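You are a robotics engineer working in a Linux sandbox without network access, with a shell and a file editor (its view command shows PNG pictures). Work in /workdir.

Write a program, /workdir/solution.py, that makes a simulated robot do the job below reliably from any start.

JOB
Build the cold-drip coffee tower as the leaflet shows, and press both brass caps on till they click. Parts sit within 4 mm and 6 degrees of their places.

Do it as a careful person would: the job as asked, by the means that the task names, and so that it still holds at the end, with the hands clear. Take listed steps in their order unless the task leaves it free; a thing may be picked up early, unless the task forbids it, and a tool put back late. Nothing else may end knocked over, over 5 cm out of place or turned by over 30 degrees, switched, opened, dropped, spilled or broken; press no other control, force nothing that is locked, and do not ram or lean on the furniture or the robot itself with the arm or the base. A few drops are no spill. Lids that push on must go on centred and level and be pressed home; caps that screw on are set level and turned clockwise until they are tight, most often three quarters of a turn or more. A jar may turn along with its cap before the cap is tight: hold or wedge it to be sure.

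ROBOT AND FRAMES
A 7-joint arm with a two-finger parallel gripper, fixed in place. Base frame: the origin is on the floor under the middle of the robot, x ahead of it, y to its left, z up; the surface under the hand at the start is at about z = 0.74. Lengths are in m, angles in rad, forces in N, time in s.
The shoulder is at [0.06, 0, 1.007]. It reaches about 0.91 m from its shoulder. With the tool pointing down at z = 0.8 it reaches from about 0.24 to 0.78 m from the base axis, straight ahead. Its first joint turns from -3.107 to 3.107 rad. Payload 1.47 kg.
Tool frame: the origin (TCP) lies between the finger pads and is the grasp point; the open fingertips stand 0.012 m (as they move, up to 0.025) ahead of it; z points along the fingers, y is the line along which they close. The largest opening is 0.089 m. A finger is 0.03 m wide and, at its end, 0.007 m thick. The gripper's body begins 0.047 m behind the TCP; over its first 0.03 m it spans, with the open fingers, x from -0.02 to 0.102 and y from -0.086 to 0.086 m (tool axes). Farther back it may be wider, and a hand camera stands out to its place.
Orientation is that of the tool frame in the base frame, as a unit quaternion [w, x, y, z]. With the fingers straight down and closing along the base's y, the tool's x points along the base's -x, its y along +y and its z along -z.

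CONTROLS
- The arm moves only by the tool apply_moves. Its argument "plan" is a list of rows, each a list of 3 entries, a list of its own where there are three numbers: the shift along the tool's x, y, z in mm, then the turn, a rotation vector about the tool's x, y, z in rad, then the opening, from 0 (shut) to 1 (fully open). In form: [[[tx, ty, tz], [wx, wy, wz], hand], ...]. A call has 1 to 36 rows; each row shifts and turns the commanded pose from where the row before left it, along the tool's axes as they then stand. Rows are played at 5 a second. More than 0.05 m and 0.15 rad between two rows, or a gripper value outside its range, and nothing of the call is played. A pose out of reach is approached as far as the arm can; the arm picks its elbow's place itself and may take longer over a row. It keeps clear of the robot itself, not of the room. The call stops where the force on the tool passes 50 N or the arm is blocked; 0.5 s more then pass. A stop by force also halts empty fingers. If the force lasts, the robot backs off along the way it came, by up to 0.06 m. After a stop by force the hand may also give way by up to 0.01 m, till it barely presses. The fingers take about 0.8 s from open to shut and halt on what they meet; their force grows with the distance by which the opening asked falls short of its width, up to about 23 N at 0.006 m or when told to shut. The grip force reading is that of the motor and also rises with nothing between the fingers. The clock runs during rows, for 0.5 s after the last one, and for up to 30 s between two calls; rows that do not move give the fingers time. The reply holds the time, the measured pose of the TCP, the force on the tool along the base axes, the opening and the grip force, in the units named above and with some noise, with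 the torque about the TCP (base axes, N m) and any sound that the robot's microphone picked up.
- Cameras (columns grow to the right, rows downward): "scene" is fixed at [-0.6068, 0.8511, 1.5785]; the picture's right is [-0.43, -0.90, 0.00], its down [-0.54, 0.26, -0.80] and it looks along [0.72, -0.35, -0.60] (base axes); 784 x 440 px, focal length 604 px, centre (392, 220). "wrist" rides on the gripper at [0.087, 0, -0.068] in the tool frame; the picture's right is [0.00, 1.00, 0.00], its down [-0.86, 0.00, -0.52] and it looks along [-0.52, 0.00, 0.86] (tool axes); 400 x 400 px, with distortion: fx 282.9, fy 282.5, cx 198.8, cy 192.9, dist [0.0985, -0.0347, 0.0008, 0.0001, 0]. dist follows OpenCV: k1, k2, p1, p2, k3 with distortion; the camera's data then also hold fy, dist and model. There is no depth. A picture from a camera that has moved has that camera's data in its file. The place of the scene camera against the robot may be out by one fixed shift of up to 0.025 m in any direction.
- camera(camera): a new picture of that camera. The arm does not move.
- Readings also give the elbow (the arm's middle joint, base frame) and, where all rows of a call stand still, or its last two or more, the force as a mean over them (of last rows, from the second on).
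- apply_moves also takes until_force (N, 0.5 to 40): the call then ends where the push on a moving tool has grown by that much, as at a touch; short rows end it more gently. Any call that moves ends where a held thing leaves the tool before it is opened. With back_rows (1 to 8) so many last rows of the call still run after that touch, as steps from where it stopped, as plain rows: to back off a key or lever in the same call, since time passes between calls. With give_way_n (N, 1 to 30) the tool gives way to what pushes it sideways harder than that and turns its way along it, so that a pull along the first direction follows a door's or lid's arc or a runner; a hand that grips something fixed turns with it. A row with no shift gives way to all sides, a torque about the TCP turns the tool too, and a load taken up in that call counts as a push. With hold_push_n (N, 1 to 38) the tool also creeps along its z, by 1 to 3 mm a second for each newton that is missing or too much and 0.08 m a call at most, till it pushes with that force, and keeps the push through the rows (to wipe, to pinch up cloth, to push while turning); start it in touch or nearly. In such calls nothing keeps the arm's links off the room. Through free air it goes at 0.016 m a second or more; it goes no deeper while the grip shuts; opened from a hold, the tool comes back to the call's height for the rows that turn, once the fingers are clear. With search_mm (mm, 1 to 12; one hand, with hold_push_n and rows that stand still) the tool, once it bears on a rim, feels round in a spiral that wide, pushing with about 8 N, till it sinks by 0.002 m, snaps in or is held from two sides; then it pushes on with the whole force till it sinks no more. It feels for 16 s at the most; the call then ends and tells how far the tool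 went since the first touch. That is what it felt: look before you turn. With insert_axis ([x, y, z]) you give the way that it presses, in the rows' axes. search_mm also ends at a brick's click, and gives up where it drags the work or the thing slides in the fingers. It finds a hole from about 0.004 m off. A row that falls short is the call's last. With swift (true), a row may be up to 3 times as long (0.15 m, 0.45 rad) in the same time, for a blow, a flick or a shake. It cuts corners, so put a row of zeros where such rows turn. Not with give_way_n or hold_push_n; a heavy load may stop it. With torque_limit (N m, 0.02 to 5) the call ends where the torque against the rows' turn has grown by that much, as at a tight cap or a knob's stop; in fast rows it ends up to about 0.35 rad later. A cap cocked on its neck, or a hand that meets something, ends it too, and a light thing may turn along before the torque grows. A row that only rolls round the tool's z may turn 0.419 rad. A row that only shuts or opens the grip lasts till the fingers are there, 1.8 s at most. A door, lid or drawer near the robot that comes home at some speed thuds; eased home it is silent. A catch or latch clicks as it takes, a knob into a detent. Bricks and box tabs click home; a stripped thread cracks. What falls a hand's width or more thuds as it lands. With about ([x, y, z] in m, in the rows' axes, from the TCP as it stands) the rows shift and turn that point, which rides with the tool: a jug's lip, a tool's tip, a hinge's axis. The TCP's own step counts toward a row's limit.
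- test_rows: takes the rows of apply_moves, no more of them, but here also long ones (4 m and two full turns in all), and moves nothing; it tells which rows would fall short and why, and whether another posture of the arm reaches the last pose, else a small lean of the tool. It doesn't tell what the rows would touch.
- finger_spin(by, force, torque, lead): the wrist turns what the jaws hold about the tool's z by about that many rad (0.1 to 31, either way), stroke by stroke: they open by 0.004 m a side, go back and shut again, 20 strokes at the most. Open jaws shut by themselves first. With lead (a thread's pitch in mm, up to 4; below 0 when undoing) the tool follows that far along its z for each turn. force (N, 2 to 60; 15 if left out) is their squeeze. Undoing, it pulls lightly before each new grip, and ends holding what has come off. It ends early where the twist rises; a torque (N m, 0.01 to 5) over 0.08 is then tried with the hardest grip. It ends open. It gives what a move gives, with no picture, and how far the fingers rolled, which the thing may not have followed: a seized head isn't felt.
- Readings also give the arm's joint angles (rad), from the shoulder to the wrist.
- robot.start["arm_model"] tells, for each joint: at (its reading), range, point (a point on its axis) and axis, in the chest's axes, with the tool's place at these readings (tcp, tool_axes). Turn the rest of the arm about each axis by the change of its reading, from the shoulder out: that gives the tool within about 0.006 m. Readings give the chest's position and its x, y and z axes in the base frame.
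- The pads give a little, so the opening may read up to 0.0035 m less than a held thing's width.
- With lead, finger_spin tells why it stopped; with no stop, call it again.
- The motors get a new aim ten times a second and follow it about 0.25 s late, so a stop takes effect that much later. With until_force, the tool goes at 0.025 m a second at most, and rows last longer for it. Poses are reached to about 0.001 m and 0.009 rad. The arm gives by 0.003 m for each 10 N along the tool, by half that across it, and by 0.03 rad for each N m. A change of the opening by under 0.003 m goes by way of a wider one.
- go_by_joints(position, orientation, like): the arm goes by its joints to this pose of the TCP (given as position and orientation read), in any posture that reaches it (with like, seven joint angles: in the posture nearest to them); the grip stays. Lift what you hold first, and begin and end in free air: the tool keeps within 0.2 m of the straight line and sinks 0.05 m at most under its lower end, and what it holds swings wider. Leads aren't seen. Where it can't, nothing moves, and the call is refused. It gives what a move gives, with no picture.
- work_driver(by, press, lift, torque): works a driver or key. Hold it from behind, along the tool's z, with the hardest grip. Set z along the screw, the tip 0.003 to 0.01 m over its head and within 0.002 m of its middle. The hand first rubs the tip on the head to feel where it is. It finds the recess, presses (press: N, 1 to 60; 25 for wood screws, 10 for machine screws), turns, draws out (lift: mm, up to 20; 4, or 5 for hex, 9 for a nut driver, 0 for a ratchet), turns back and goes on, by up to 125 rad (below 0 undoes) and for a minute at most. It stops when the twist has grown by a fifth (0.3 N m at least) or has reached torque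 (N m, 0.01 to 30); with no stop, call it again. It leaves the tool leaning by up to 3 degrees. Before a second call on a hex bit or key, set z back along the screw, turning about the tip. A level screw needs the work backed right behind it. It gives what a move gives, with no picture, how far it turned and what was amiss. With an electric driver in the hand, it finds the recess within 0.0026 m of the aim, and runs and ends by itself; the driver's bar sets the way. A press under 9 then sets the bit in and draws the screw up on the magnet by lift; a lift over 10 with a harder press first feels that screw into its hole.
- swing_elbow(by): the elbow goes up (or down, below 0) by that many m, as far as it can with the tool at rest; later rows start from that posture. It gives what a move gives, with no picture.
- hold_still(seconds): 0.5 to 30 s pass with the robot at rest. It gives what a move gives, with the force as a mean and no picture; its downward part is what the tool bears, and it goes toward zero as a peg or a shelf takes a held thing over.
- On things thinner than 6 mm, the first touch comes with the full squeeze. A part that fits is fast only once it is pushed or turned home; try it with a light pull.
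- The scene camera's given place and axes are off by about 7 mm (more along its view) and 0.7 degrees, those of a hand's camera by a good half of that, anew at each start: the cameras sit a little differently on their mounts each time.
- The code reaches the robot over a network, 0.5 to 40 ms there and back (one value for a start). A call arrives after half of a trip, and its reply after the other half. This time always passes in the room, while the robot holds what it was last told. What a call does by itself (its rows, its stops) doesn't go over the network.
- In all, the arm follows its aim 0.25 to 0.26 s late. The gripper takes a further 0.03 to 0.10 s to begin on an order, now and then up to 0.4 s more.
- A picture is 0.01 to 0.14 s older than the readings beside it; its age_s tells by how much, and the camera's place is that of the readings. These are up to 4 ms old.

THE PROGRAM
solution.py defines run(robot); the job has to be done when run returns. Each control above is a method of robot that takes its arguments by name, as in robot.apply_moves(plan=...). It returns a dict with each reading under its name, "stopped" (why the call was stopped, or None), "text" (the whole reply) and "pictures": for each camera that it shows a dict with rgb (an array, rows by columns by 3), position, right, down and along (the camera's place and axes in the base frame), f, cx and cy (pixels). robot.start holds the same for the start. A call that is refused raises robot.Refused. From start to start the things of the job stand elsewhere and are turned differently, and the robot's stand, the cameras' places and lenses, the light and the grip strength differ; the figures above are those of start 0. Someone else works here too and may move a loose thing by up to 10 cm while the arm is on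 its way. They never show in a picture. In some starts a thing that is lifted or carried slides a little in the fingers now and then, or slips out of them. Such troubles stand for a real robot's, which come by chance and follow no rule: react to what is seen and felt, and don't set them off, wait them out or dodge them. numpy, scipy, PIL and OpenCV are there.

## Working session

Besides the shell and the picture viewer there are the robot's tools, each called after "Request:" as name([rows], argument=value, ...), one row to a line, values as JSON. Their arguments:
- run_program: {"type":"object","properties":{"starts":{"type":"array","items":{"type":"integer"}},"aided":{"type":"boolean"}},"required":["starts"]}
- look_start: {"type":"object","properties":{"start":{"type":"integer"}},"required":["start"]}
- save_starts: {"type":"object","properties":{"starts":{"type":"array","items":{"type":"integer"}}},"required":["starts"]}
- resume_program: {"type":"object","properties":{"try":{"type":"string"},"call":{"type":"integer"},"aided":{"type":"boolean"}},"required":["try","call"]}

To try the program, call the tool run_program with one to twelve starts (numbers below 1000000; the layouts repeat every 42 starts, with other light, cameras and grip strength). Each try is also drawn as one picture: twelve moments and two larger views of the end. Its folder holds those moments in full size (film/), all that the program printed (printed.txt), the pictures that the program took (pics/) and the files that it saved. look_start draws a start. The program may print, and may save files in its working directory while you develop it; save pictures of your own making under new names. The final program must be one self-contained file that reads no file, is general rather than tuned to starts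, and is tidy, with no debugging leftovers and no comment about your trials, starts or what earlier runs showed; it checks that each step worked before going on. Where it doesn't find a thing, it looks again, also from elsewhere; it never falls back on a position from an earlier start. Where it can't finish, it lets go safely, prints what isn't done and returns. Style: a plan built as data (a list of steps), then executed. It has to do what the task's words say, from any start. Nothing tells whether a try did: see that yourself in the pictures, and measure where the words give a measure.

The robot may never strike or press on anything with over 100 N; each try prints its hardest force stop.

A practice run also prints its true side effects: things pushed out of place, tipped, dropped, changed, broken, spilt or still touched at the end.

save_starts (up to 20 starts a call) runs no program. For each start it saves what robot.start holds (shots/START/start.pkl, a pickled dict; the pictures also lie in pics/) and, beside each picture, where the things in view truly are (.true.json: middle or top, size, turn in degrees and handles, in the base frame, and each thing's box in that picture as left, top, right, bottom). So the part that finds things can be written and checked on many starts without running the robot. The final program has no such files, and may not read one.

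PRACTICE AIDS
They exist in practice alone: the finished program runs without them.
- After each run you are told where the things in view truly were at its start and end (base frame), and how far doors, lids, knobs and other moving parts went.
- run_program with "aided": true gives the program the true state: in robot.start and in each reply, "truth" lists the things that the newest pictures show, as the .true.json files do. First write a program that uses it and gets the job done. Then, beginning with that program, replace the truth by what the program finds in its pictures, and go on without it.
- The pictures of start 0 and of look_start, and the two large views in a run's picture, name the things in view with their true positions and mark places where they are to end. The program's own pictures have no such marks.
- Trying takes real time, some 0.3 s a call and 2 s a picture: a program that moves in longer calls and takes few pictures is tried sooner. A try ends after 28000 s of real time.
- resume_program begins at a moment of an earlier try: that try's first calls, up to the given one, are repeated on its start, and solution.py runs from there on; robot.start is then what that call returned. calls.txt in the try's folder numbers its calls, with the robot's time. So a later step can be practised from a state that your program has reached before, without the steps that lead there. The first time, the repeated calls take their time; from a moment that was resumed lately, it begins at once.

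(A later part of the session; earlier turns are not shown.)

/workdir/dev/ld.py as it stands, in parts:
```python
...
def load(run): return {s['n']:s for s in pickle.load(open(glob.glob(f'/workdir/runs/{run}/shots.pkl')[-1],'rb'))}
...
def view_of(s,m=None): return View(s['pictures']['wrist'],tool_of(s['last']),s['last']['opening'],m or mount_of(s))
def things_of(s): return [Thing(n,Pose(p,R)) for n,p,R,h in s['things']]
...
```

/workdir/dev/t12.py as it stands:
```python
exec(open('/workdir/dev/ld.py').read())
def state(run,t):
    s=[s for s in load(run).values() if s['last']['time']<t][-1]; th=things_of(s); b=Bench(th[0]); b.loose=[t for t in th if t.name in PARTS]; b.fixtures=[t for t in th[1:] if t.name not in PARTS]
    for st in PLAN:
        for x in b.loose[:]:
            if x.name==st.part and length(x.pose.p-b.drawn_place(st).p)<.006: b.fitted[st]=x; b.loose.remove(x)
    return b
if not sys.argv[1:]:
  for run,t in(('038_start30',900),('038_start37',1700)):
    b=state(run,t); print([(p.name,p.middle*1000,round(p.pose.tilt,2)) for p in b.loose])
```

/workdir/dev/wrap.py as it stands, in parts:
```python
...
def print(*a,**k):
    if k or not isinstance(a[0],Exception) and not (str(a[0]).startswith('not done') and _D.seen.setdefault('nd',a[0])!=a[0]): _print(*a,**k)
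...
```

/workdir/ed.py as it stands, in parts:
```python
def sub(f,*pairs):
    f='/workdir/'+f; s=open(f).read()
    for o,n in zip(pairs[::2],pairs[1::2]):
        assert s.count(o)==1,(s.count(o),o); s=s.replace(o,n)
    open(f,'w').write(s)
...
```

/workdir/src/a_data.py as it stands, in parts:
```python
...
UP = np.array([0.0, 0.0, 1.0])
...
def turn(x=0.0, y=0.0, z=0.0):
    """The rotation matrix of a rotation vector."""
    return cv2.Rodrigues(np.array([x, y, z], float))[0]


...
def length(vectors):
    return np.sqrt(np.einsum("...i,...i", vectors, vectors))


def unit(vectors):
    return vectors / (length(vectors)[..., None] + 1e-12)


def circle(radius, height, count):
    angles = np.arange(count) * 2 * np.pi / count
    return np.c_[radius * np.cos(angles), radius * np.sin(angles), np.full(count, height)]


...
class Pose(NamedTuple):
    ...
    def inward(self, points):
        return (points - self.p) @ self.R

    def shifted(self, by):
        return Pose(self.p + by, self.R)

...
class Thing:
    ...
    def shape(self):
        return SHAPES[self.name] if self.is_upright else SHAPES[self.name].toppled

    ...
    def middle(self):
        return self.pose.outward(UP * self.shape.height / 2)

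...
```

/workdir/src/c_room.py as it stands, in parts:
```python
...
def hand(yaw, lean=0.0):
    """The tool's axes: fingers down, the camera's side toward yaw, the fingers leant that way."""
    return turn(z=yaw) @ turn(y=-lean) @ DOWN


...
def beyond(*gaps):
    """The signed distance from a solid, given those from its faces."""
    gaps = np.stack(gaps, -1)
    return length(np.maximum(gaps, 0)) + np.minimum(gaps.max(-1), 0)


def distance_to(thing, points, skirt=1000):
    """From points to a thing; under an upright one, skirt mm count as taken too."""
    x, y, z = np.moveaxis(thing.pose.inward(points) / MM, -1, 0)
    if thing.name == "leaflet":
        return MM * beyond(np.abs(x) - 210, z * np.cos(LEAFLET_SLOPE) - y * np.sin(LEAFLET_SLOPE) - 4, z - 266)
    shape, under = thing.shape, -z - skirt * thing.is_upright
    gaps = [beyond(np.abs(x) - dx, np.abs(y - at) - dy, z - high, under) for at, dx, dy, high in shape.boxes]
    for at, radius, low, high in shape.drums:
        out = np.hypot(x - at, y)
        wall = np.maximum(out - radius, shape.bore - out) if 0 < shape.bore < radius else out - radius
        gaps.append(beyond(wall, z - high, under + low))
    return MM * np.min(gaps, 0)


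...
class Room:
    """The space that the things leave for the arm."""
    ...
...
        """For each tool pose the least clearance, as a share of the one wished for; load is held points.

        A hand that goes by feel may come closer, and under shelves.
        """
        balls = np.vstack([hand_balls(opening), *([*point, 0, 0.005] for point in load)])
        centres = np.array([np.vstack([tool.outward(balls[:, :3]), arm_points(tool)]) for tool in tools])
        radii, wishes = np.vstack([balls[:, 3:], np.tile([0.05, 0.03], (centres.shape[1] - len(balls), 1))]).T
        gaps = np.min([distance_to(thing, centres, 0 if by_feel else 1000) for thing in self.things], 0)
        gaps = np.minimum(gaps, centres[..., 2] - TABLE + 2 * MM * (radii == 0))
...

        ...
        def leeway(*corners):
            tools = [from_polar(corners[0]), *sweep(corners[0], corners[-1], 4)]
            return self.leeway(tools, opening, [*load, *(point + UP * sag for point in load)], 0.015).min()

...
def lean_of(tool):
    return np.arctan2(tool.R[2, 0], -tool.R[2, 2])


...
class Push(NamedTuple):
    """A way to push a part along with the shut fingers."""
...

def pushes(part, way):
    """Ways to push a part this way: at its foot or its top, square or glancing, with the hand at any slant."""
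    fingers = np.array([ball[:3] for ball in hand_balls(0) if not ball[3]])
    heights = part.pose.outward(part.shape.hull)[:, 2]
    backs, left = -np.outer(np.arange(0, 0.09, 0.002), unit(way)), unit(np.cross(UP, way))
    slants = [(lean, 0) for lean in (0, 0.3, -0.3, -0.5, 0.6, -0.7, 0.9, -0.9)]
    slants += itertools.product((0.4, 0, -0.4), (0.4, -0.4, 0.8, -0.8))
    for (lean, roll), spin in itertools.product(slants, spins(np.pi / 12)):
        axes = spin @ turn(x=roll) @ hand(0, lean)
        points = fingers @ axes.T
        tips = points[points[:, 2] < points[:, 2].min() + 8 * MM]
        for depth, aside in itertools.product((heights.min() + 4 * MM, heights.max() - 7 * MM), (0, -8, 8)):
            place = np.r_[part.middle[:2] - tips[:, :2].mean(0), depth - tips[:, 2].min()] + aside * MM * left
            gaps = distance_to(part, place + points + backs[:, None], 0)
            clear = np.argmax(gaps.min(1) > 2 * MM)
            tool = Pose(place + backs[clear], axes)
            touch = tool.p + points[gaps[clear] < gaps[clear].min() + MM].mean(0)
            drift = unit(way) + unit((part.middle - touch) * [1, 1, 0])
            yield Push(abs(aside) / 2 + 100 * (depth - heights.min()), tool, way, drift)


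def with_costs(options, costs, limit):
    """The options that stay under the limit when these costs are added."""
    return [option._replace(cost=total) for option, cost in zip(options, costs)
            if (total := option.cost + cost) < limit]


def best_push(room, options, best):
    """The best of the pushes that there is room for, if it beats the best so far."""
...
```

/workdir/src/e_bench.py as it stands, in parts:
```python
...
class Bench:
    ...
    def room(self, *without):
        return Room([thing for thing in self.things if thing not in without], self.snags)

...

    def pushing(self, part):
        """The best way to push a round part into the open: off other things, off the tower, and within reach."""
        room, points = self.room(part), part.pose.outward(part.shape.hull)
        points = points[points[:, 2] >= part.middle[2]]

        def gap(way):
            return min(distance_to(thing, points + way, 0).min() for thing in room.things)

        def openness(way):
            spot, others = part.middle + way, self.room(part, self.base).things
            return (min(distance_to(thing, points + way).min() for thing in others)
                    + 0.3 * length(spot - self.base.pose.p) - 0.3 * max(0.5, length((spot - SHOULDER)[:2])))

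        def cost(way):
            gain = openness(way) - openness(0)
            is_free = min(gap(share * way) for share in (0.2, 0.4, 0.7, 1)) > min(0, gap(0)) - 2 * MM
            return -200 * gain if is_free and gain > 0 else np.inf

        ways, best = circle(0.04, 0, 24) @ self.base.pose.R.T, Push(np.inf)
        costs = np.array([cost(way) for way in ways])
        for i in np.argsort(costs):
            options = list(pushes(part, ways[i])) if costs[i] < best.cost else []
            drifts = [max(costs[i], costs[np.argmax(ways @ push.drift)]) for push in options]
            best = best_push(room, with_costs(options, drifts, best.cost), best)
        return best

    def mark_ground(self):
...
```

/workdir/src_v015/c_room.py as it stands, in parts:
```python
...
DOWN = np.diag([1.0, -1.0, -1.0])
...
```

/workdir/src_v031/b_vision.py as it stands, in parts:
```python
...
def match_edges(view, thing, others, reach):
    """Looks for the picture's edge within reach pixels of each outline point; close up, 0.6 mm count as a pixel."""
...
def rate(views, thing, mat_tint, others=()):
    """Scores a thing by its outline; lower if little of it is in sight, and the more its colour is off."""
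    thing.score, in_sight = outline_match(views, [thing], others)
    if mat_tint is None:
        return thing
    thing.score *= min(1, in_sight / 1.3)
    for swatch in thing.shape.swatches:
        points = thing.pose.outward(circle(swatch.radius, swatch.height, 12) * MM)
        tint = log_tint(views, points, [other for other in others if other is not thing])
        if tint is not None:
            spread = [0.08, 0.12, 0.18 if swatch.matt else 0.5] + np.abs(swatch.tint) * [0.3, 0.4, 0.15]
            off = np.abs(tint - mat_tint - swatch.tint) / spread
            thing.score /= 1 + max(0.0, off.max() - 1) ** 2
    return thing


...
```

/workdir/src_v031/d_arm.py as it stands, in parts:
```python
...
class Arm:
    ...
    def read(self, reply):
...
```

View /workdir/v/a.png

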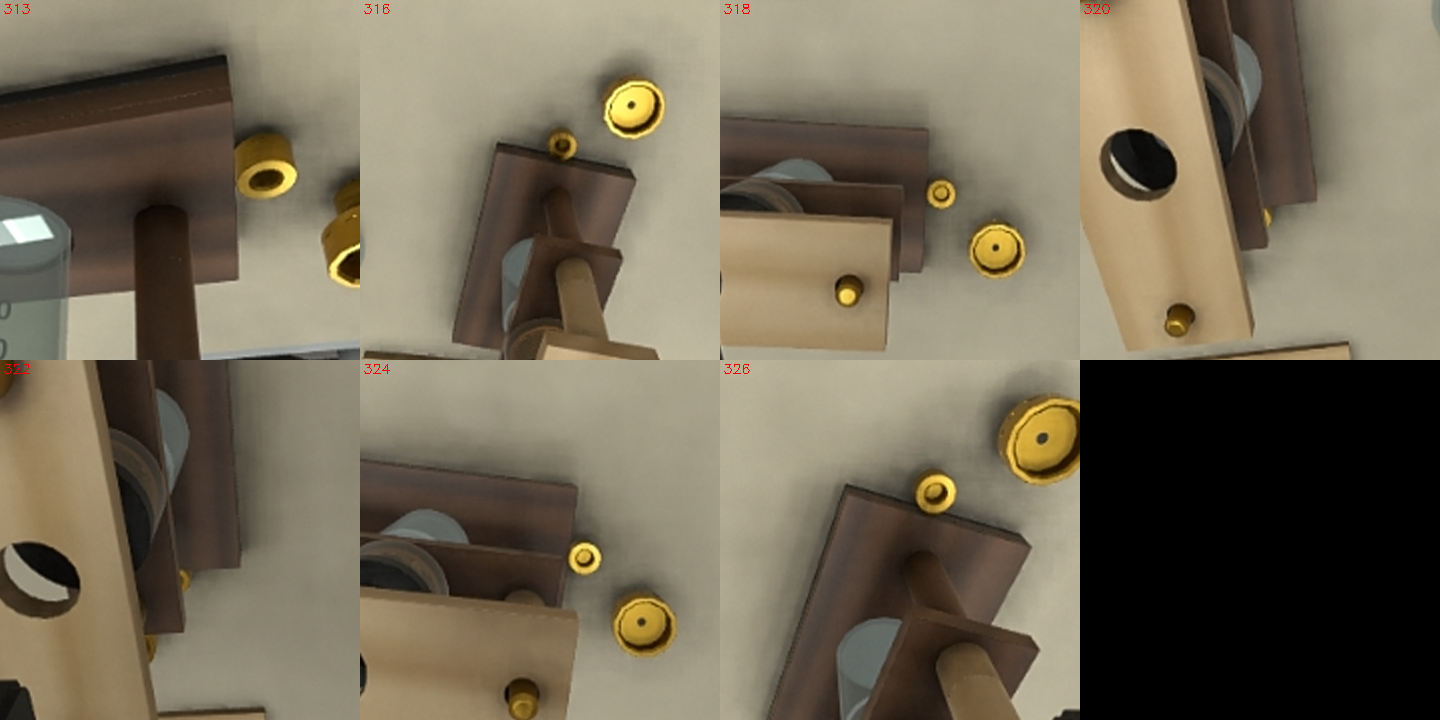

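```bash
cd /workdir; export OMP_NUM_THREADS=1; sed -n '/^def unhidden/,/^def outline_match/p' src/b_vision.py;  sed -n '/^def log_tint/,/^def rate/p' src/b_vision.py; cat > dev/t13.py <<'E'
exec(open('/workdir/dev/ld.py').read())
S=load('038_start30'); V=[view_of(S[n]) for n in(313,316,318,320,322,324,326)]; th=things_of(S[326])
c=Thing('brass cap',Pose(np.array([.4005,.4186,.741]),np.eye(3)))
print([(len(e.gaps),(abs(e.gaps)<.7).sum()) for v in V for e in [match_edges(v,c,th,1.5)]],len(c.shape.outline), th[0].pose.p, np.degrees(th[0].pose.yaw))
E
python dev/t13.py
```

```text
def unhidden(view, points, others):
    seen = view.shows(points)
    for other in others:
        if seen.any() and not other.shape.bore:
            seen &= ~other.shape.hides(other.pose.inward(points), other.pose.inward(view.camera.p))
    return seen


class Edges(NamedTuple):
    points: np.ndarray  # the outline's points in sight
    slopes: np.ndarray  # how many pixels each moves across the outline per metre of shift
    gaps: np.ndarray    # pixels from each to the picture's edge; nan where there is none


def match_edges(view, thing, others, reach):
    """Looks for the picture's edge within reach pixels of each outline point; close up, 0.6 mm count as a pixel."""
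    shape, pose, eye = thing.shape, thing.pose, view.camera.p
    points, tangents = pose.outward(shape.outline[:, :3]), shape.outline[:, 3:6] @ pose.R.T
    points = points + shape.outline[:, 6:] * grazing(tangents, eye - points, shape.outline[:, 6:])
    seen = unhidden(view, points, [other for other in others if other is not thing])
    if not shape.bore:
        seen &= ~shape.hides(pose.inward(points), pose.inward(eye))
    seen &= length(np.cross(tangents, unit(eye - points))) > 0.15
    if not seen.any():
        return Edges(np.zeros((0, 3)), np.zeros((0, 3)), np.zeros(0))
    points, tangents = points[seen], tangents[seen]
    pixels = view.project(points)
    rates = (view.project(points[:, None] + 1e-5 * np.eye(3)) - pixels[:, None]) / 1e-5
    along = unit(np.einsum("ni,nij->nj", tangents, rates))
    across = along[:, ::-1] * [-1, 1]
    slopes = np.einsum("nij,nj->ni", rates, across)
    scale = np.maximum(1, 0.6 * MM * length(slopes))[:, None]
    offsets = np.arange(-reach - 1, reach + 1.1, 0.5)
    line = pixels[:, None] + (across * scale)[:, None] * offsets[:, None]
    image = view.image if thing.is_upright else view.vivid
    before, on, after = (sample(image, line + k * along[:, None], cv2.INTER_CUBIC) for k in (-1, 0, 1))
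    profile = (before + on + after) / 3
    contrast = length(profile[:, 2:] - profile[:, :-2])
    left, peak, right = contrast[:, :-2], contrast[:, 1:-1], contrast[:, 2:]
    askew = length(after - before)[:, 2:-2] / 2
    offsets = offsets[2:-2]
    is_edge = (peak >= left) & (peak > right) & (peak > 3.5) & (askew < 0.5 * peak)
    merit = is_edge * np.sqrt(peak) * np.exp(-0.5 * (offsets / (0.6 * reach)) ** 2)
    best = np.arange(len(points)), merit.argmax(1)
    bend = np.minimum(left[best] - 2 * peak[best] + right[best], -1e-6)
    gaps = offsets[best[1]] + 0.25 * (left[best] - right[best]) / bend
    return Edges(points, slopes / scale, np.where(is_edge[best], gaps, np.nan))


def grazing(axes, to_eye, bulge):
    """From a drum's axis toward the line where the sight grazes it, per unit of bulge."""
    aside = np.cross(axes, to_eye)
    near = np.clip(bulge / (length(aside)[:, None] + 1e-9), -1, 1)
    return unit(aside) * np.sqrt(1 - near ** 2) + np.cross(unit(aside), axes) * near


def outline_match(views, group, others=()):
def log_tint(views, points, others=()):
    """The median colour at the points as log red/green, blue/green and green; None if out of sight."""
    colours = np.vstack([sample(view.image, view.project(points)[None])[0][unhidden(view, points, others)]
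                         for view in views])
    if not len(colours):
        return None
    red, green, blue = np.log(colours + 4).T
    return np.median([red - green, blue - green, green], axis=1)


def rate(views, thing, mat_tint, others=()):
[(10, np.int64(3)), (12, np.int64(8)), (10, np.int64(7)), (12, np.int64(10)), (12, np.int64(11)), (10, np.int64(8)), (13, np.int64(9))] 80 [0.34 0.42 0.74] 132.53987491809846
```

```bash
cd /workdir; export OMP_NUM_THREADS=1 OPENBLAS_NUM_THREADS=1; python - <<'E'
from ed import *
sub('src/c_room.py','''skirt=1000):
    """From points to a thing; under an upright one, skirt mm count as taken too."""''','''skirt=1000, solid=False):
    """From points to a thing; under an upright one, skirt mm count as taken too, and if solid, a vessel's inside."""''',
'if 0 < shape.bore < radius else','if 0 < shape.bore < radius and not solid else','0 if by_feel else 1000) for','0 if by_feel else 1000, by_feel) for')
sub('src/e_bench.py','distance_to(thing, points + way, 0)','distance_to(thing, points + way, 0, solid=True)')
sub('src/b_vision.py','''        if tint is not None:
''','''        if tint is None:
            thing.score *= 0.7
        else:
''','and the more its colour is off."""','and if its colour is off or unseen."""')
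E
cat > dev/t14.py <<'E'
import sys; sys.argv.append('x'); exec(open('/workdir/dev/t12.py').read())
import cProfile,pstats
for run,t in(('038_start2',760),('037_start14',720)):
    b=state(run,t); cap=[p for p in b.loose if p.name=='brass cap' and p.middle[2]<.8]; cap=min(cap,key=lambda p:length(p.middle-b.base.pose.p)); pr=cProfile.Profile(); p=pr.runcall(b.pushing,cap)
    print(b.base.pose.inward(cap.middle)*1000,p.cost,p.tool and (p.way@b.base.pose.R*1000,unit(p.drift)@b.base.pose.R,p.tool.R[:,2]@b.base.pose.R))
pstats.Stats(pr).sort_stats('cumtime').print_stats(9)
E
python dev/t14.py | cut -c1-150 | grep -v '^$'
```

```text
[42.   20.76 32.92] inf None
[ 54.08 -18.69  33.06] inf None
         14137032 function calls (14136936 primitive calls) in 31.426 seconds
   Ordered by: cumulative time
   List reduced from 146 to 9 due to restriction <9>
   ncalls  tottime  percall  cumtime  percall filename:lineno(function)
        1    0.078    0.078   31.434   31.434 <string>:1557(pushing)
    31778    3.847    0.000   22.052    0.001 <string>:959(distance_to)
    28810    1.566    0.000   18.310    0.001 <string>:1155(pushes)
    64042    1.382    0.000   16.434    0.000 <string>:953(beyond)
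       24    0.050    0.002   12.744    0.531 <string>:1182(best_push)
   312861   12.527    0.000   12.527    0.000 {method 'reduce' of 'numpy.ufunc' objects}
    68842    0.034    0.000   11.747    0.000 {method 'max' of 'numpy.ndarray' objects}
       10    0.087    0.009   10.116    1.012 <string>:985(leeway)
```

```bash
cd /workdir; export OMP_NUM_THREADS=1 OPENBLAS_NUM_THREADS=1; python - <<'E'
from ed import *
sub('src/c_room.py','''    gaps = np.stack(gaps, -1)
    return length(np.maximum(gaps, 0)) + np.minimum(gaps.max(-1), 0)''','''    gaps = np.array(gaps)
    return np.sqrt((np.maximum(gaps, 0) ** 2).sum(0)) + np.minimum(gaps.max(0), 0)''',
'axes = spin @ turn(x=roll) @ hand(0, lean)','axes = np.c_[unit(way), left, UP] @ spin @ turn(x=roll) @ hand(0, lean)')
sub('src/e_bench.py','def pushing(self, part):','def pushing(self, part, stroke=0.04):','circle(0.04, 0, 24) @','circle(stroke, 0, 24) @',
'''best.cost), best)
        return best
''','''best.cost), best)
        return self.pushing(part, stroke / 3) if best.cost == np.inf and stroke > 0.02 else best
''')
sub('dev/t14.py',"pstats.Stats(pr).sort_stats('cumtime').print_stats(9)","""pstats.Stats(pr).sort_stats('cumtime').print_stats(4)
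cap.pose=Pose(np.array([.2765,.457,.776+.0085]),DOWN); p=b.pushing(cap); print(b.base.pose.inward(cap.middle)*1000,p.cost,p.tool and (p.way@b.base.pose.R*1000,unit(p.drift)@b.base.pose.R,p.tool.R[:,2]@b.base.pose.R))""")
E
python dev/t14.py | cut -c1-170 | grep -v '^$'
```

```text
[42.   20.76 32.92] 9.187535234805152 (array([-12.88,   3.45,   0.  ]), array([-0.98,  0.21, -0.  ]), array([ 0.  , -0.72, -0.7 ]))
[ 54.08 -18.69  33.06] 5.770735109259292 (array([-12.88,  -3.45,  -0.  ]), array([-0.95, -0.31,  0.  ]), array([ 0.01,  0.77, -0.64]))
         29572805 function calls (29572612 primitive calls) in 38.345 seconds
   Ordered by: cumulative time
   List reduced from 150 to 4 due to restriction <4>
   ncalls  tottime  percall  cumtime  percall filename:lineno(function)
      2/1    0.163    0.081   38.362   38.362 <string>:1557(pushing)
    63382    3.359    0.000   19.849    0.000 <string>:1155(pushes)
    69469    8.205    0.000   18.166    0.000 <string>:959(distance_to)
       48    0.109    0.002   17.784    0.370 <string>:1182(best_push)
[-46.65 -12.73  34.6 ] inf None
```

```bash
cd /workdir; export OMP_NUM_THREADS=1 OPENBLAS_NUM_THREADS=1; cat > dev/t15.py <<'E'
import sys; sys.argv.append('x'); exec(open('/workdir/dev/t12.py').read())
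src=open('/workdir/src/c_room.py').read(); f=src[src.index('def pushes'):src.index('def with_costs')]
exec(f.replace('0.9, -0.9)]','0.9, -0.9,-1.05,1.1,1.3)]').replace('(0, -8, 8)','(0,-4,4,-8,8)'))
for run,t,pose in(('038_start2',760,None),('037_start14',720,None),('037_start14',720,Pose(np.array([.2765,.457,.776+.0085]),DOWN))):
    b=state(run,t); cap=[p for p in b.loose if p.name=='brass cap' and p.middle[2]<.8]; cap=min(cap,key=lambda p:length(p.middle-b.base.pose.p)); cap.pose=pose or cap.pose; room=b.room(cap)
    print(b.base.pose.inward(cap.middle)*1000)
    for ang in (90,-90,60,-60,120,-120):
        way=b.base.pose.R@turn(z=np.radians(ang))@[.012,0,0]; O=list(pushes(cap,way))
        lee=np.min([room.leeway([o.tool.shifted(s*way) for o in O],0,by_feel=True) for s in(0,1)],0); i=lee.argmax(); o=O[i]; ok=[O[k] for k in np.flatnonzero(lee>.2)]
        print('  ',ang,f'lee {lee[i]:.2f} lean {lean_of(o.tool):.2f}',o.tool.R[:,2]@b.base.pose.R,f'c {o.cost:.1f}',min(room.things,key=lambda t:Room([t]).leeway([o.tool,o.tool.shifted(way)],0,by_feel=True).min()).name,len(ok),f'{best_push(room,ok,Push(np.inf)).cost:.1f}')
E
python dev/t15.py
```

```text
[42.   20.76 32.92]
   90 lee 0.89 lean 1.30 [ 0.   -0.96 -0.27] c 1.0 beaker 4 inf
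   -90 lee 1.00 lean -0.50 [ 0.   -0.48 -0.88] c 0.4 base 617 1.4
   60 lee 0.33 lean 1.10 [ 0.   -0.89 -0.45] c 5.0 dark post 3 inf
   -60 lee 1.00 lean -0.50 [ 0.   -0.48 -0.88] c 4.4 base 481 1.4
   120 lee 0.26 lean 1.10 [ 0.   -0.89 -0.45] c 5.0 beaker 1 inf
   -120 lee 1.00 lean -0.50 [-0.12 -0.46 -0.88] c 0.4 base 605 1.6
[ 54.08 -18.69  33.06]
   90 lee 1.00 lean -0.50 [ 0.    0.48 -0.88] c 0.4 base 336 1.6
   -90 lee -0.08 lean 1.10 [ 0.    0.89 -0.45] c 5.0 dark post 0 inf
   60 lee 1.00 lean -0.50 [ 0.    0.48 -0.88] c 2.4 base 353 1.8
   -60 lee 0.29 lean 1.10 [-0.23  0.86 -0.45] c 3.0 pale shelf 1 11.8
   120 lee 1.00 lean -0.50 [ 0.    0.48 -0.88] c 2.4 base 293 1.4
   -120 lee -0.10 lean 1.30 [ 0.    0.96 -0.27] c 4.4 dark post 0 inf
[-46.65 -12.73  34.6 ]
   90 lee 1.00 lean -0.50 [ 0.    0.48 -0.88] c 0.4 base 425 1.8
   -90 lee 0.60 lean 1.30 [ 0.   -0.96 -0.27] c 2.4 beaker 6 10.4
   60 lee 1.00 lean -0.50 [ 0.    0.48 -0.88] c 4.4 base 330 1.6
   -60 lee -0.02 lean 1.30 [ 0.25 -0.93 -0.27] c 5.0 dark post 0 inf
   120 lee 1.00 lean -0.70 [ 0.17  0.62 -0.76] c 4.4 base 351 1.6
   -120 lee 0.30 lean 1.30 [ 0.   -0.96 -0.27] c 2.4 dark post 1 inf
```

```bash
cd /workdir; ls; wc -l src/*.py; diff -r src src_v031 | wc -l; cat mk.sh
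```

```text
dev
ed.py
final_v025.py
final_v027.py
final_v029.py
final_v031.py
grid.py
inj.sh
mk.sh
mont.py
pics
pl.sh
res.sh
runs
short.sh
shots
show.py
solution.py
src
src_v015
src_v018
src_v019
src_v021
src_v025
src_v029
src_v031
start0
sumlog.sh
tri.py
v
   370 src/a_data.py
   487 src/b_vision.py
   360 src/c_room.py
    87 src/d_arm.py
   293 src/e_bench.py
   499 src/f_build.py
  2096 total
192
#!/bin/bash
# mk.sh [final]
cd /workdir; cat src/*.py > solution.py; [ "$1" = final ] || cat dev/wrap.py >> solution.py; python -c "import ast;ast.parse(open('solution.py').read())" && wc -l solution.py
```

```bash
cd /workdir; diff -ru src_v031 src
```

```text
diff -ru src_v031/a_data.py src/a_data.py
--- src_v031/a_data.py	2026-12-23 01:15:22.822950129 +0000
+++ src/a_data.py	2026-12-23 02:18:04.116968028 +0000
@@ -337,6 +337,10 @@
         return self.pose.R[2, 2] > UPRIGHT
 
     @property
+    def is_on_end(self):
+        return abs(self.pose.R[2, 2]) > UPRIGHT
+
+    @property
     def shape(self):
         return SHAPES[self.name] if self.is_upright else SHAPES[self.name].toppled
 
@@ -348,8 +352,7 @@
     def upended(self):
         """The pose, end for end, that looks most like a round part's own."""
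         _, _, low, high = self.shape.drums[0]
-        stands = abs(self.pose.R[2, 2]) > UPRIGHT
-        return self.pose @ Pose(UP * (self.shape.height if stands else (low + high) * MM), DOWN)
+        return self.pose @ Pose(UP * (self.shape.height if self.is_on_end else (low + high) * MM), DOWN)
 
     @property
     def top(self):
diff -ru src_v031/b_vision.py src/b_vision.py
--- src_v031/b_vision.py	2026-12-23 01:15:22.823138209 +0000
+++ src/b_vision.py	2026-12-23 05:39:13.449193080 +0000
@@ -276,7 +276,7 @@
 
 
 def rate(views, thing, mat_tint, others=()):
-    """Scores a thing by its outline; lower if little of it is in sight, and the more its colour is off."""
+    """Scores a thing by its outline; lower if little of it is in sight, and if its colour is off or unseen."""
     thing.score, in_sight = outline_match(views, [thing], others)
     if mat_tint is None:
         return thing
@@ -284,7 +284,9 @@
     for swatch in thing.shape.swatches:
         points = thing.pose.outward(circle(swatch.radius, swatch.height, 12) * MM)
         tint = log_tint(views, points, [other for other in others if other is not thing])
-        if tint is not None:
+        if tint is None:
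+            thing.score *= 0.7
+        else:
             spread = [0.08, 0.12, 0.18 if swatch.matt else 0.5] + np.abs(swatch.tint) * [0.3, 0.4, 0.15]
             off = np.abs(tint - mat_tint - swatch.tint) / spread
             thing.score /= 1 + max(0.0, off.max() - 1) ** 2
diff -ru src_v031/c_room.py src/c_room.py
--- src_v031/c_room.py	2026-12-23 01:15:22.823326989 +0000
+++ src/c_room.py	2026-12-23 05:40:29.530827815 +0000
@@ -3,8 +3,10 @@
 SHOULDER = np.array([0.06, 0.0, 1.007])
 UPPER_ARM, FOREARM, WRIST_OFFSET, WRIST_BULGE, HAND = 0.298, 0.351, 0.076, 0.05, 0.247
 FINGER = ((0, 7), (10, 8.5), (20, 10), (35, 16), (46, 24), (54, 30), (61, 36), (75, 42))  # mm from the tip, thickness
-PALM = ((0, -50, -82, 35), (0, 0, -82, 35), (0, 50, -82, 35), (0, 0, -130, 48), (0, 0, -185, 48),
-        (0, 0, -245, 55), (93, 0, -78, 32), (60, 0, -120, 30))  # balls: x, y, z, radius in mm
+# The rest of the hand, as balls: x, y, z, radius in mm.
+PALM = ((0, -50, -82, 35), (0, 0, -82, 35), (0, 50, -82, 35), (-38, 0, -100, 27), (60, 0, -120, 30))
+WRIST = ((0, 0, -130, 48), (0, 0, -185, 48), (0, 0, -245, 55), (0, -42, -162, 18))
+CAMERA = (93, 0, -78, 32)
 PAD = 11  # mm from the fingertips to where the pads hold best
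 
 
@@ -84,7 +86,7 @@
     tip = tip_depth(opening) / MM
     fingers = [(x, side * (opening / MM / 2 + out), tip - back, 0, 4 + back / 8)
                for side in (-1, 1) for x in np.linspace(-15, 15, 5) for back, out in ((0, 0), *FINGER)]
-    return np.array(fingers + [(*ball, 22) for ball in PALM]) * MM
+    return np.array(fingers + [(*ball, 22) for ball in (*PALM, *WRIST, CAMERA)]) * MM
 
 
 def is_near(tool, other):
@@ -93,12 +95,12 @@
 
 def beyond(*gaps):
     """The signed distance from a solid, given those from its faces."""
-    gaps = np.stack(gaps, -1)
-    return length(np.maximum(gaps, 0)) + np.minimum(gaps.max(-1), 0)
+    gaps = np.array(gaps)
+    return np.sqrt((np.maximum(gaps, 0) ** 2).sum(0)) + np.minimum(gaps.max(0), 0)
 
 
-def distance_to(thing, points, skirt=1000):
-    """From points to a thing; under an upright one, skirt mm count as taken too."""
+def distance_to(thing, points, skirt=1000, solid=False):
+    """From points to a thing; under an upright one, skirt mm count as taken too, and if solid, a vessel's inside."""
     x, y, z = np.moveaxis(thing.pose.inward(points) / MM, -1, 0)
     if thing.name == "leaflet":
         return MM * beyond(np.abs(x) - 210, z * np.cos(LEAFLET_SLOPE) - y * np.sin(LEAFLET_SLOPE) - 4, z - 266)
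@@ -106,11 +108,15 @@
     gaps = [beyond(np.abs(x) - dx, np.abs(y - at) - dy, z - high, under) for at, dx, dy, high in shape.boxes]
     for at, radius, low, high in shape.drums:
         out = np.hypot(x - at, y)
-        wall = np.maximum(out - radius, shape.bore - out) if 0 < shape.bore < radius else out - radius
+        wall = np.maximum(out - radius, shape.bore - out) if 0 < shape.bore < radius and not solid else out - radius
         gaps.append(beyond(wall, z - high, under + low))
     return MM * np.min(gaps, 0)
 
 
+def crowding(leeway):
+    return np.where(leeway > 0.2, 10 * (1 - leeway) ** 2, np.inf)
+
+
 class Room:
     """The space that the things leave for the arm."""
 
@@ -119,18 +125,21 @@
         kit = [thing.middle for thing in things if thing.name != "leaflet"] + [SHOULDER]
         self.border = ConvexHull(np.vstack([point + circle(0.07, 0, 8) for point in kit])[:, :2]).equations
 
-    def leeway(self, tools, opening, load=(), margin=0.0):
-        """For each tool pose the least clearance, as a share of the one wished for; load is held points."""
+    def leeway(self, tools, opening, load=(), margin=0.0, by_feel=False):
+        """For each tool pose the least clearance, as a share of the one wished for; load is held points.
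+
+        A hand that goes by feel may come closer, and under shelves.
+        """
         balls = np.vstack([hand_balls(opening), *([*point, 0, 0.005] for point in load)])
         centres = np.array([np.vstack([tool.outward(balls[:, :3]), arm_points(tool)]) for tool in tools])
         radii, wishes = np.vstack([balls[:, 3:], np.tile([0.05, 0.03], (centres.shape[1] - len(balls), 1))]).T
-        gaps = np.min([distance_to(thing, centres) for thing in self.things], 0)
+        gaps = np.min([distance_to(thing, centres, 0 if by_feel else 1000, by_feel) for thing in self.things], 0)
         gaps = np.minimum(gaps, centres[..., 2] - TABLE + 2 * MM * (radii == 0))
-        return np.minimum(((gaps - radii) / (wishes + margin)).min(1), 1)
+        return np.minimum(((gaps - radii * (0.75 if by_feel else 1)) / (wishes + margin)).min(1), 1)
 
     def trespass(self, tool):
         """How far the camera or the wrist goes low outside the kit, where strange things may stand."""
-        points = tool.outward(np.array(PALM[3:-1])[:, :3] * MM)
+        points = tool.outward(np.array([*WRIST, CAMERA])[:, :3] * MM)
         out = (points[:, :2] @ self.border[:, :2].T + self.border[:, 2]).max(1)
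         return max(0.0, np.minimum(out + 0.03, TABLE + 0.2 - points[:, 2]).max())
 
@@ -141,7 +150,7 @@
         if len(reached):
             leeway = self.leeway([tools[i] for i in reached], opening)
             trespass = np.array([self.trespass(tools[i]) for i in reached])
-            costs[reached] += np.where(leeway > 0.2, 10 * (1 - leeway) ** 2 + 30 * trespass, np.inf)
+            costs[reached] += crowding(leeway) + 30 * trespass
         return costs
 
     def route(self, start, goal, opening, load=(), sag=0.0):
@@ -273,6 +282,56 @@
     return best_tool(room, SHAPES[step.part], seat, grip.tool, grip.width + 2 * MM, (step.travel + 20) * MM)
 
 
+class Push(NamedTuple):
+    """A way to push a part along with the shut fingers."""
+    cost: float
+    tool: Pose = None         # just behind the part
+    way: np.ndarray = None    # of the tool
+    drift: np.ndarray = None  # the direction that the part will take
+
+    @property
+    def entry(self):
+        """The tool's pose from which the fingers slide in."""
+        return self.tool.shifted(-0.09 * self.tool.R[:, 2])
+
+
+def pushes(part, way):
+    """Ways to push a part this way: at its foot or its top, square or glancing, with the hand at any slant."""
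+    fingers = np.array([ball[:3] for ball in hand_balls(0) if not ball[3]])
+    heights = part.pose.outward(part.shape.hull)[:, 2]
+    backs, left = -np.outer(np.arange(0, 0.09, 0.002), unit(way)), unit(np.cross(UP, way))
+    slants = [(lean, 0) for lean in (0, 0.3, -0.3, -0.5, 0.6, -0.7, 0.9, -0.9)]
+    slants += itertools.product((0.4, 0, -0.4), (0.4, -0.4, 0.8, -0.8))
+    for (lean, roll), spin in itertools.product(slants, spins(np.pi / 12)):
+        axes = np.c_[unit(way), left, UP] @ spin @ turn(x=roll) @ hand(0, lean)
+        points = fingers @ axes.T
+        tips = points[points[:, 2] < points[:, 2].min() + 8 * MM]
+        for depth, aside in itertools.product((heights.min() + 4 * MM, heights.max() - 7 * MM), (0, -8, 8)):
+            place = np.r_[part.middle[:2] - tips[:, :2].mean(0), depth - tips[:, 2].min()] + aside * MM * left
+            gaps = distance_to(part, place + points + backs[:, None], 0)
+            clear = np.argmax(gaps.min(1) > 2 * MM)
+            tool = Pose(place + backs[clear], axes)
+            touch = tool.p + points[gaps[clear] < gaps[clear].min() + MM].mean(0)
+            drift = unit(way) + unit((part.middle - touch) * [1, 1, 0])
+            yield Push(abs(aside) / 2 + 100 * (depth - heights.min()), tool, way, drift)
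+
+
+def with_costs(options, costs, limit):
+    """The options that stay under the limit when these costs are added."""
+    return [option._replace(cost=total) for option, cost in zip(options, costs)
+            if (total := option.cost + cost) < limit]
+
+
+def best_push(room, options, best):
+    """The best of the pushes that there is room for, if it beats the best so far."""
+    for share in (0, 0.5, 1):
+        if tools := [push.tool.shifted(share * push.way) for push in options]:
+            costs = crowding(room.leeway(tools, 0, by_feel=True)) + [strain(tool, 0) for tool in tools]
+            options = with_costs(options, costs / 2, best.cost)
+    options = with_costs(options, room.costs([push.entry for push in options], OPEN, 0), best.cost)
+    return min(options, key=COST, default=best)
+
+
 class Take(NamedTuple):
     """A way to pick a part up."""
     cost: float
diff -ru src_v031/e_bench.py src/e_bench.py
--- src_v031/e_bench.py	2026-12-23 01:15:22.823624579 +0000
+++ src/e_bench.py	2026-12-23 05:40:29.531111245 +0000
@@ -78,7 +78,8 @@
         for thing in sorted(found, key=SCORE, reverse=True):
             taken = any(overlap(thing, other) for other in self.tower + self.loose + leads
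                         if other is not self.vessel_of(thing))
-            sunk = thing.pose.outward(thing.shape.hull)[:, 2].min() < TABLE - 8 * MM
+            points = thing.pose.outward(thing.shape.hull)
+            sunk = min(points[:, 2].min() - TABLE, distance_to(self.base, points).min()) < -8 * MM
             if thing.score > GONE / 2 and not (taken or sunk or self.is_stranger(thing)):
                 leads.append(thing)
         return leads
@@ -249,6 +250,32 @@
         return max(ways, key=lambda way: min(distance_to(other, points + way).min() for other in others)
                    - max(0.65, length((part.middle + way - SHOULDER)[:2])))
 
+    def pushing(self, part, stroke=0.04):
+        """The best way to push a round part into the open: off other things, off the tower, and within reach."""
+        room, points = self.room(part), part.pose.outward(part.shape.hull)
+        points = points[points[:, 2] >= part.middle[2]]
+
+        def gap(way):
+            return min(distance_to(thing, points + way, 0, solid=True).min() for thing in room.things)
+
+        def openness(way):
+            spot, others = part.middle + way, self.room(part, self.base).things
+            return (min(distance_to(thing, points + way).min() for thing in others)
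+                    + 0.3 * length(spot - self.base.pose.p) - 0.3 * max(0.5, length((spot - SHOULDER)[:2])))
+
+        def cost(way):
+            gain = openness(way) - openness(0)
+            is_free = min(gap(share * way) for share in (0.2, 0.4, 0.7, 1)) > min(0, gap(0)) - 2 * MM
+            return -200 * gain if is_free and gain > 0 else np.inf
+
+        ways, best = circle(stroke, 0, 24) @ self.base.pose.R.T, Push(np.inf)
+        costs = np.array([cost(way) for way in ways])
+        for i in np.argsort(costs):
+            options = list(pushes(part, ways[i])) if costs[i] < best.cost else []
+            drifts = [max(costs[i], costs[np.argmax(ways @ push.drift)]) for push in options]
+            best = best_push(room, with_costs(options, drifts, best.cost), best)
+        return self.pushing(part, stroke / 3) if best.cost == np.inf and stroke > 0.02 else best
+
     def mark_ground(self):
         border = ConvexHull([thing.pose.p[:2] + aside[:2] for thing in [self.base, *self.loose]
                              for aside in circle(0.02, 0, 6)]).equations
diff -ru src_v031/f_build.py src/f_build.py
--- src_v031/f_build.py	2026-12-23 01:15:22.823676519 +0000
+++ src/f_build.py	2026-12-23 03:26:21.418894320 +0000
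@@ -333,6 +333,8 @@
             self.pour_out(part, vessel)
         elif (part.shape.is_round or part.is_upright) and (take := bench.hindrance(part)):
             self.move_aside(take)
+        elif part.shape.is_round and (push := bench.pushing(part)).cost < np.inf:
+            self.push_out(part, push)
         else:
             self.draw_out(part)
 
@@ -352,6 +354,24 @@
             arm.line(level)
         self.take_stock(self.set_down(self.taken_at))
 
+    def push_out(self, part, push):
+        """Pushes a part along as far as it goes lightly, and takes the fingers back the way they came."""
+        arm, bench = self.arm, self.bench
+        bench.snags.append(push.entry)
+        arm.jaws = 0
+        self.travel(push.entry)
+        arm.line(push.tool, step=0.004, until_force=3)
+        behind = arm.aim.shifted(-MM * push.tool.R[:, 2])
+        if length(behind.p - push.tool.p) < 8 * MM:
+            arm.line(behind)
+            arm.line(behind.shifted(push.way), step=0.003, until_force=3)
+            arm.line(behind, step=0.005)
+        arm.line(push.entry, step=0.01)
+        bench.axes[part.name] = part.pose.R[:, 2]
+        bench.loose.remove(part)
+        arm.set_jaws(OPEN)
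+        self.take_stock(part.middle + 0.6 * push.way)
+
     def draw_out(self, part):
         """Slides, rolls or tips a part a little way into the open, with the fingertips on its top."""
         arm, way = self.arm, self.bench.way_out(part)
@@ -392,7 +412,7 @@
             self.tries[step] += TRIES // 4
             self.look_everywhere([step.part])
         for part in bench.loose:
-            if part.name == "beaker" and abs(part.pose.R[2, 2]) > UPRIGHT and not bench.is_at_home(part):
+            if part.name == "beaker" and part.is_on_end and not bench.is_at_home(part):
                 self.feel_mouth(part)
             if part.shape.is_round and not part.is_upright and (take := bench.turning(part)).cost < np.inf:
                 return self.move_aside(take)
```

```bash
cd /workdir; cat dev/t14.py; echo ------; cat dev/t15.py; echo -----; cat ed.py
```

```text
import sys; sys.argv.append('x'); exec(open('/workdir/dev/t12.py').read())
import cProfile,pstats
for run,t in(('038_start2',760),('037_start14',720)):
    b=state(run,t); cap=[p for p in b.loose if p.name=='brass cap' and p.middle[2]<.8]; cap=min(cap,key=lambda p:length(p.middle-b.base.pose.p)); pr=cProfile.Profile(); p=pr.runcall(b.pushing,cap)
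    print(b.base.pose.inward(cap.middle)*1000,p.cost,p.tool and (p.way@b.base.pose.R*1000,unit(p.drift)@b.base.pose.R,p.tool.R[:,2]@b.base.pose.R))
pstats.Stats(pr).sort_stats('cumtime').print_stats(4)
cap.pose=Pose(np.array([.2765,.457,.776+.0085]),DOWN); p=b.pushing(cap); print(b.base.pose.inward(cap.middle)*1000,p.cost,p.tool and (p.way@b.base.pose.R*1000,unit(p.drift)@b.base.pose.R,p.tool.R[:,2]@b.base.pose.R))
------
import sys; sys.argv.append('x'); exec(open('/workdir/dev/t12.py').read())
src=open('/workdir/src/c_room.py').read(); f=src[src.index('def pushes'):src.index('def with_costs')]
exec(f.replace('0.9, -0.9)]','0.9, -0.9,-1.05,1.1,1.3)]').replace('(0, -8, 8)','(0,-4,4,-8,8)'))
for run,t,pose in(('038_start2',760,None),('037_start14',720,None),('037_start14',720,Pose(np.array([.2765,.457,.776+.0085]),DOWN))):
    b=state(run,t); cap=[p for p in b.loose if p.name=='brass cap' and p.middle[2]<.8]; cap=min(cap,key=lambda p:length(p.middle-b.base.pose.p)); cap.pose=pose or cap.pose; room=b.room(cap)
    print(b.base.pose.inward(cap.middle)*1000)
    for ang in (90,-90,60,-60,120,-120):
        way=b.base.pose.R@turn(z=np.radians(ang))@[.012,0,0]; O=list(pushes(cap,way))
        lee=np.min([room.leeway([o.tool.shifted(s*way) for o in O],0,by_feel=True) for s in(0,1)],0); i=lee.argmax(); o=O[i]; ok=[O[k] for k in np.flatnonzero(lee>.2)]
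        print('  ',ang,f'lee {lee[i]:.2f} lean {lean_of(o.tool):.2f}',o.tool.R[:,2]@b.base.pose.R,f'c {o.cost:.1f}',min(room.things,key=lambda t:Room([t]).leeway([o.tool,o.tool.shifted(way)],0,by_feel=True).min()).name,len(ok),f'{best_push(room,ok,Push(np.inf)).cost:.1f}')
-----
def sub(f,*pairs):
    f='/workdir/'+f; s=open(f).read()
    for o,n in zip(pairs[::2],pairs[1::2]):
        assert s.count(o)==1,(s.count(o),o); s=s.replace(o,n)
    open(f,'w').write(s)
def span(f,a,b,new):
    f='/workdir/'+f; s=open(f).read(); assert s.count(a)==1,(s.count(a),a); i=s.index(a); j=len(s) if b is None else s.index(b,i+len(a)); open(f,'w').write(s[:i]+new+s[j:])
```

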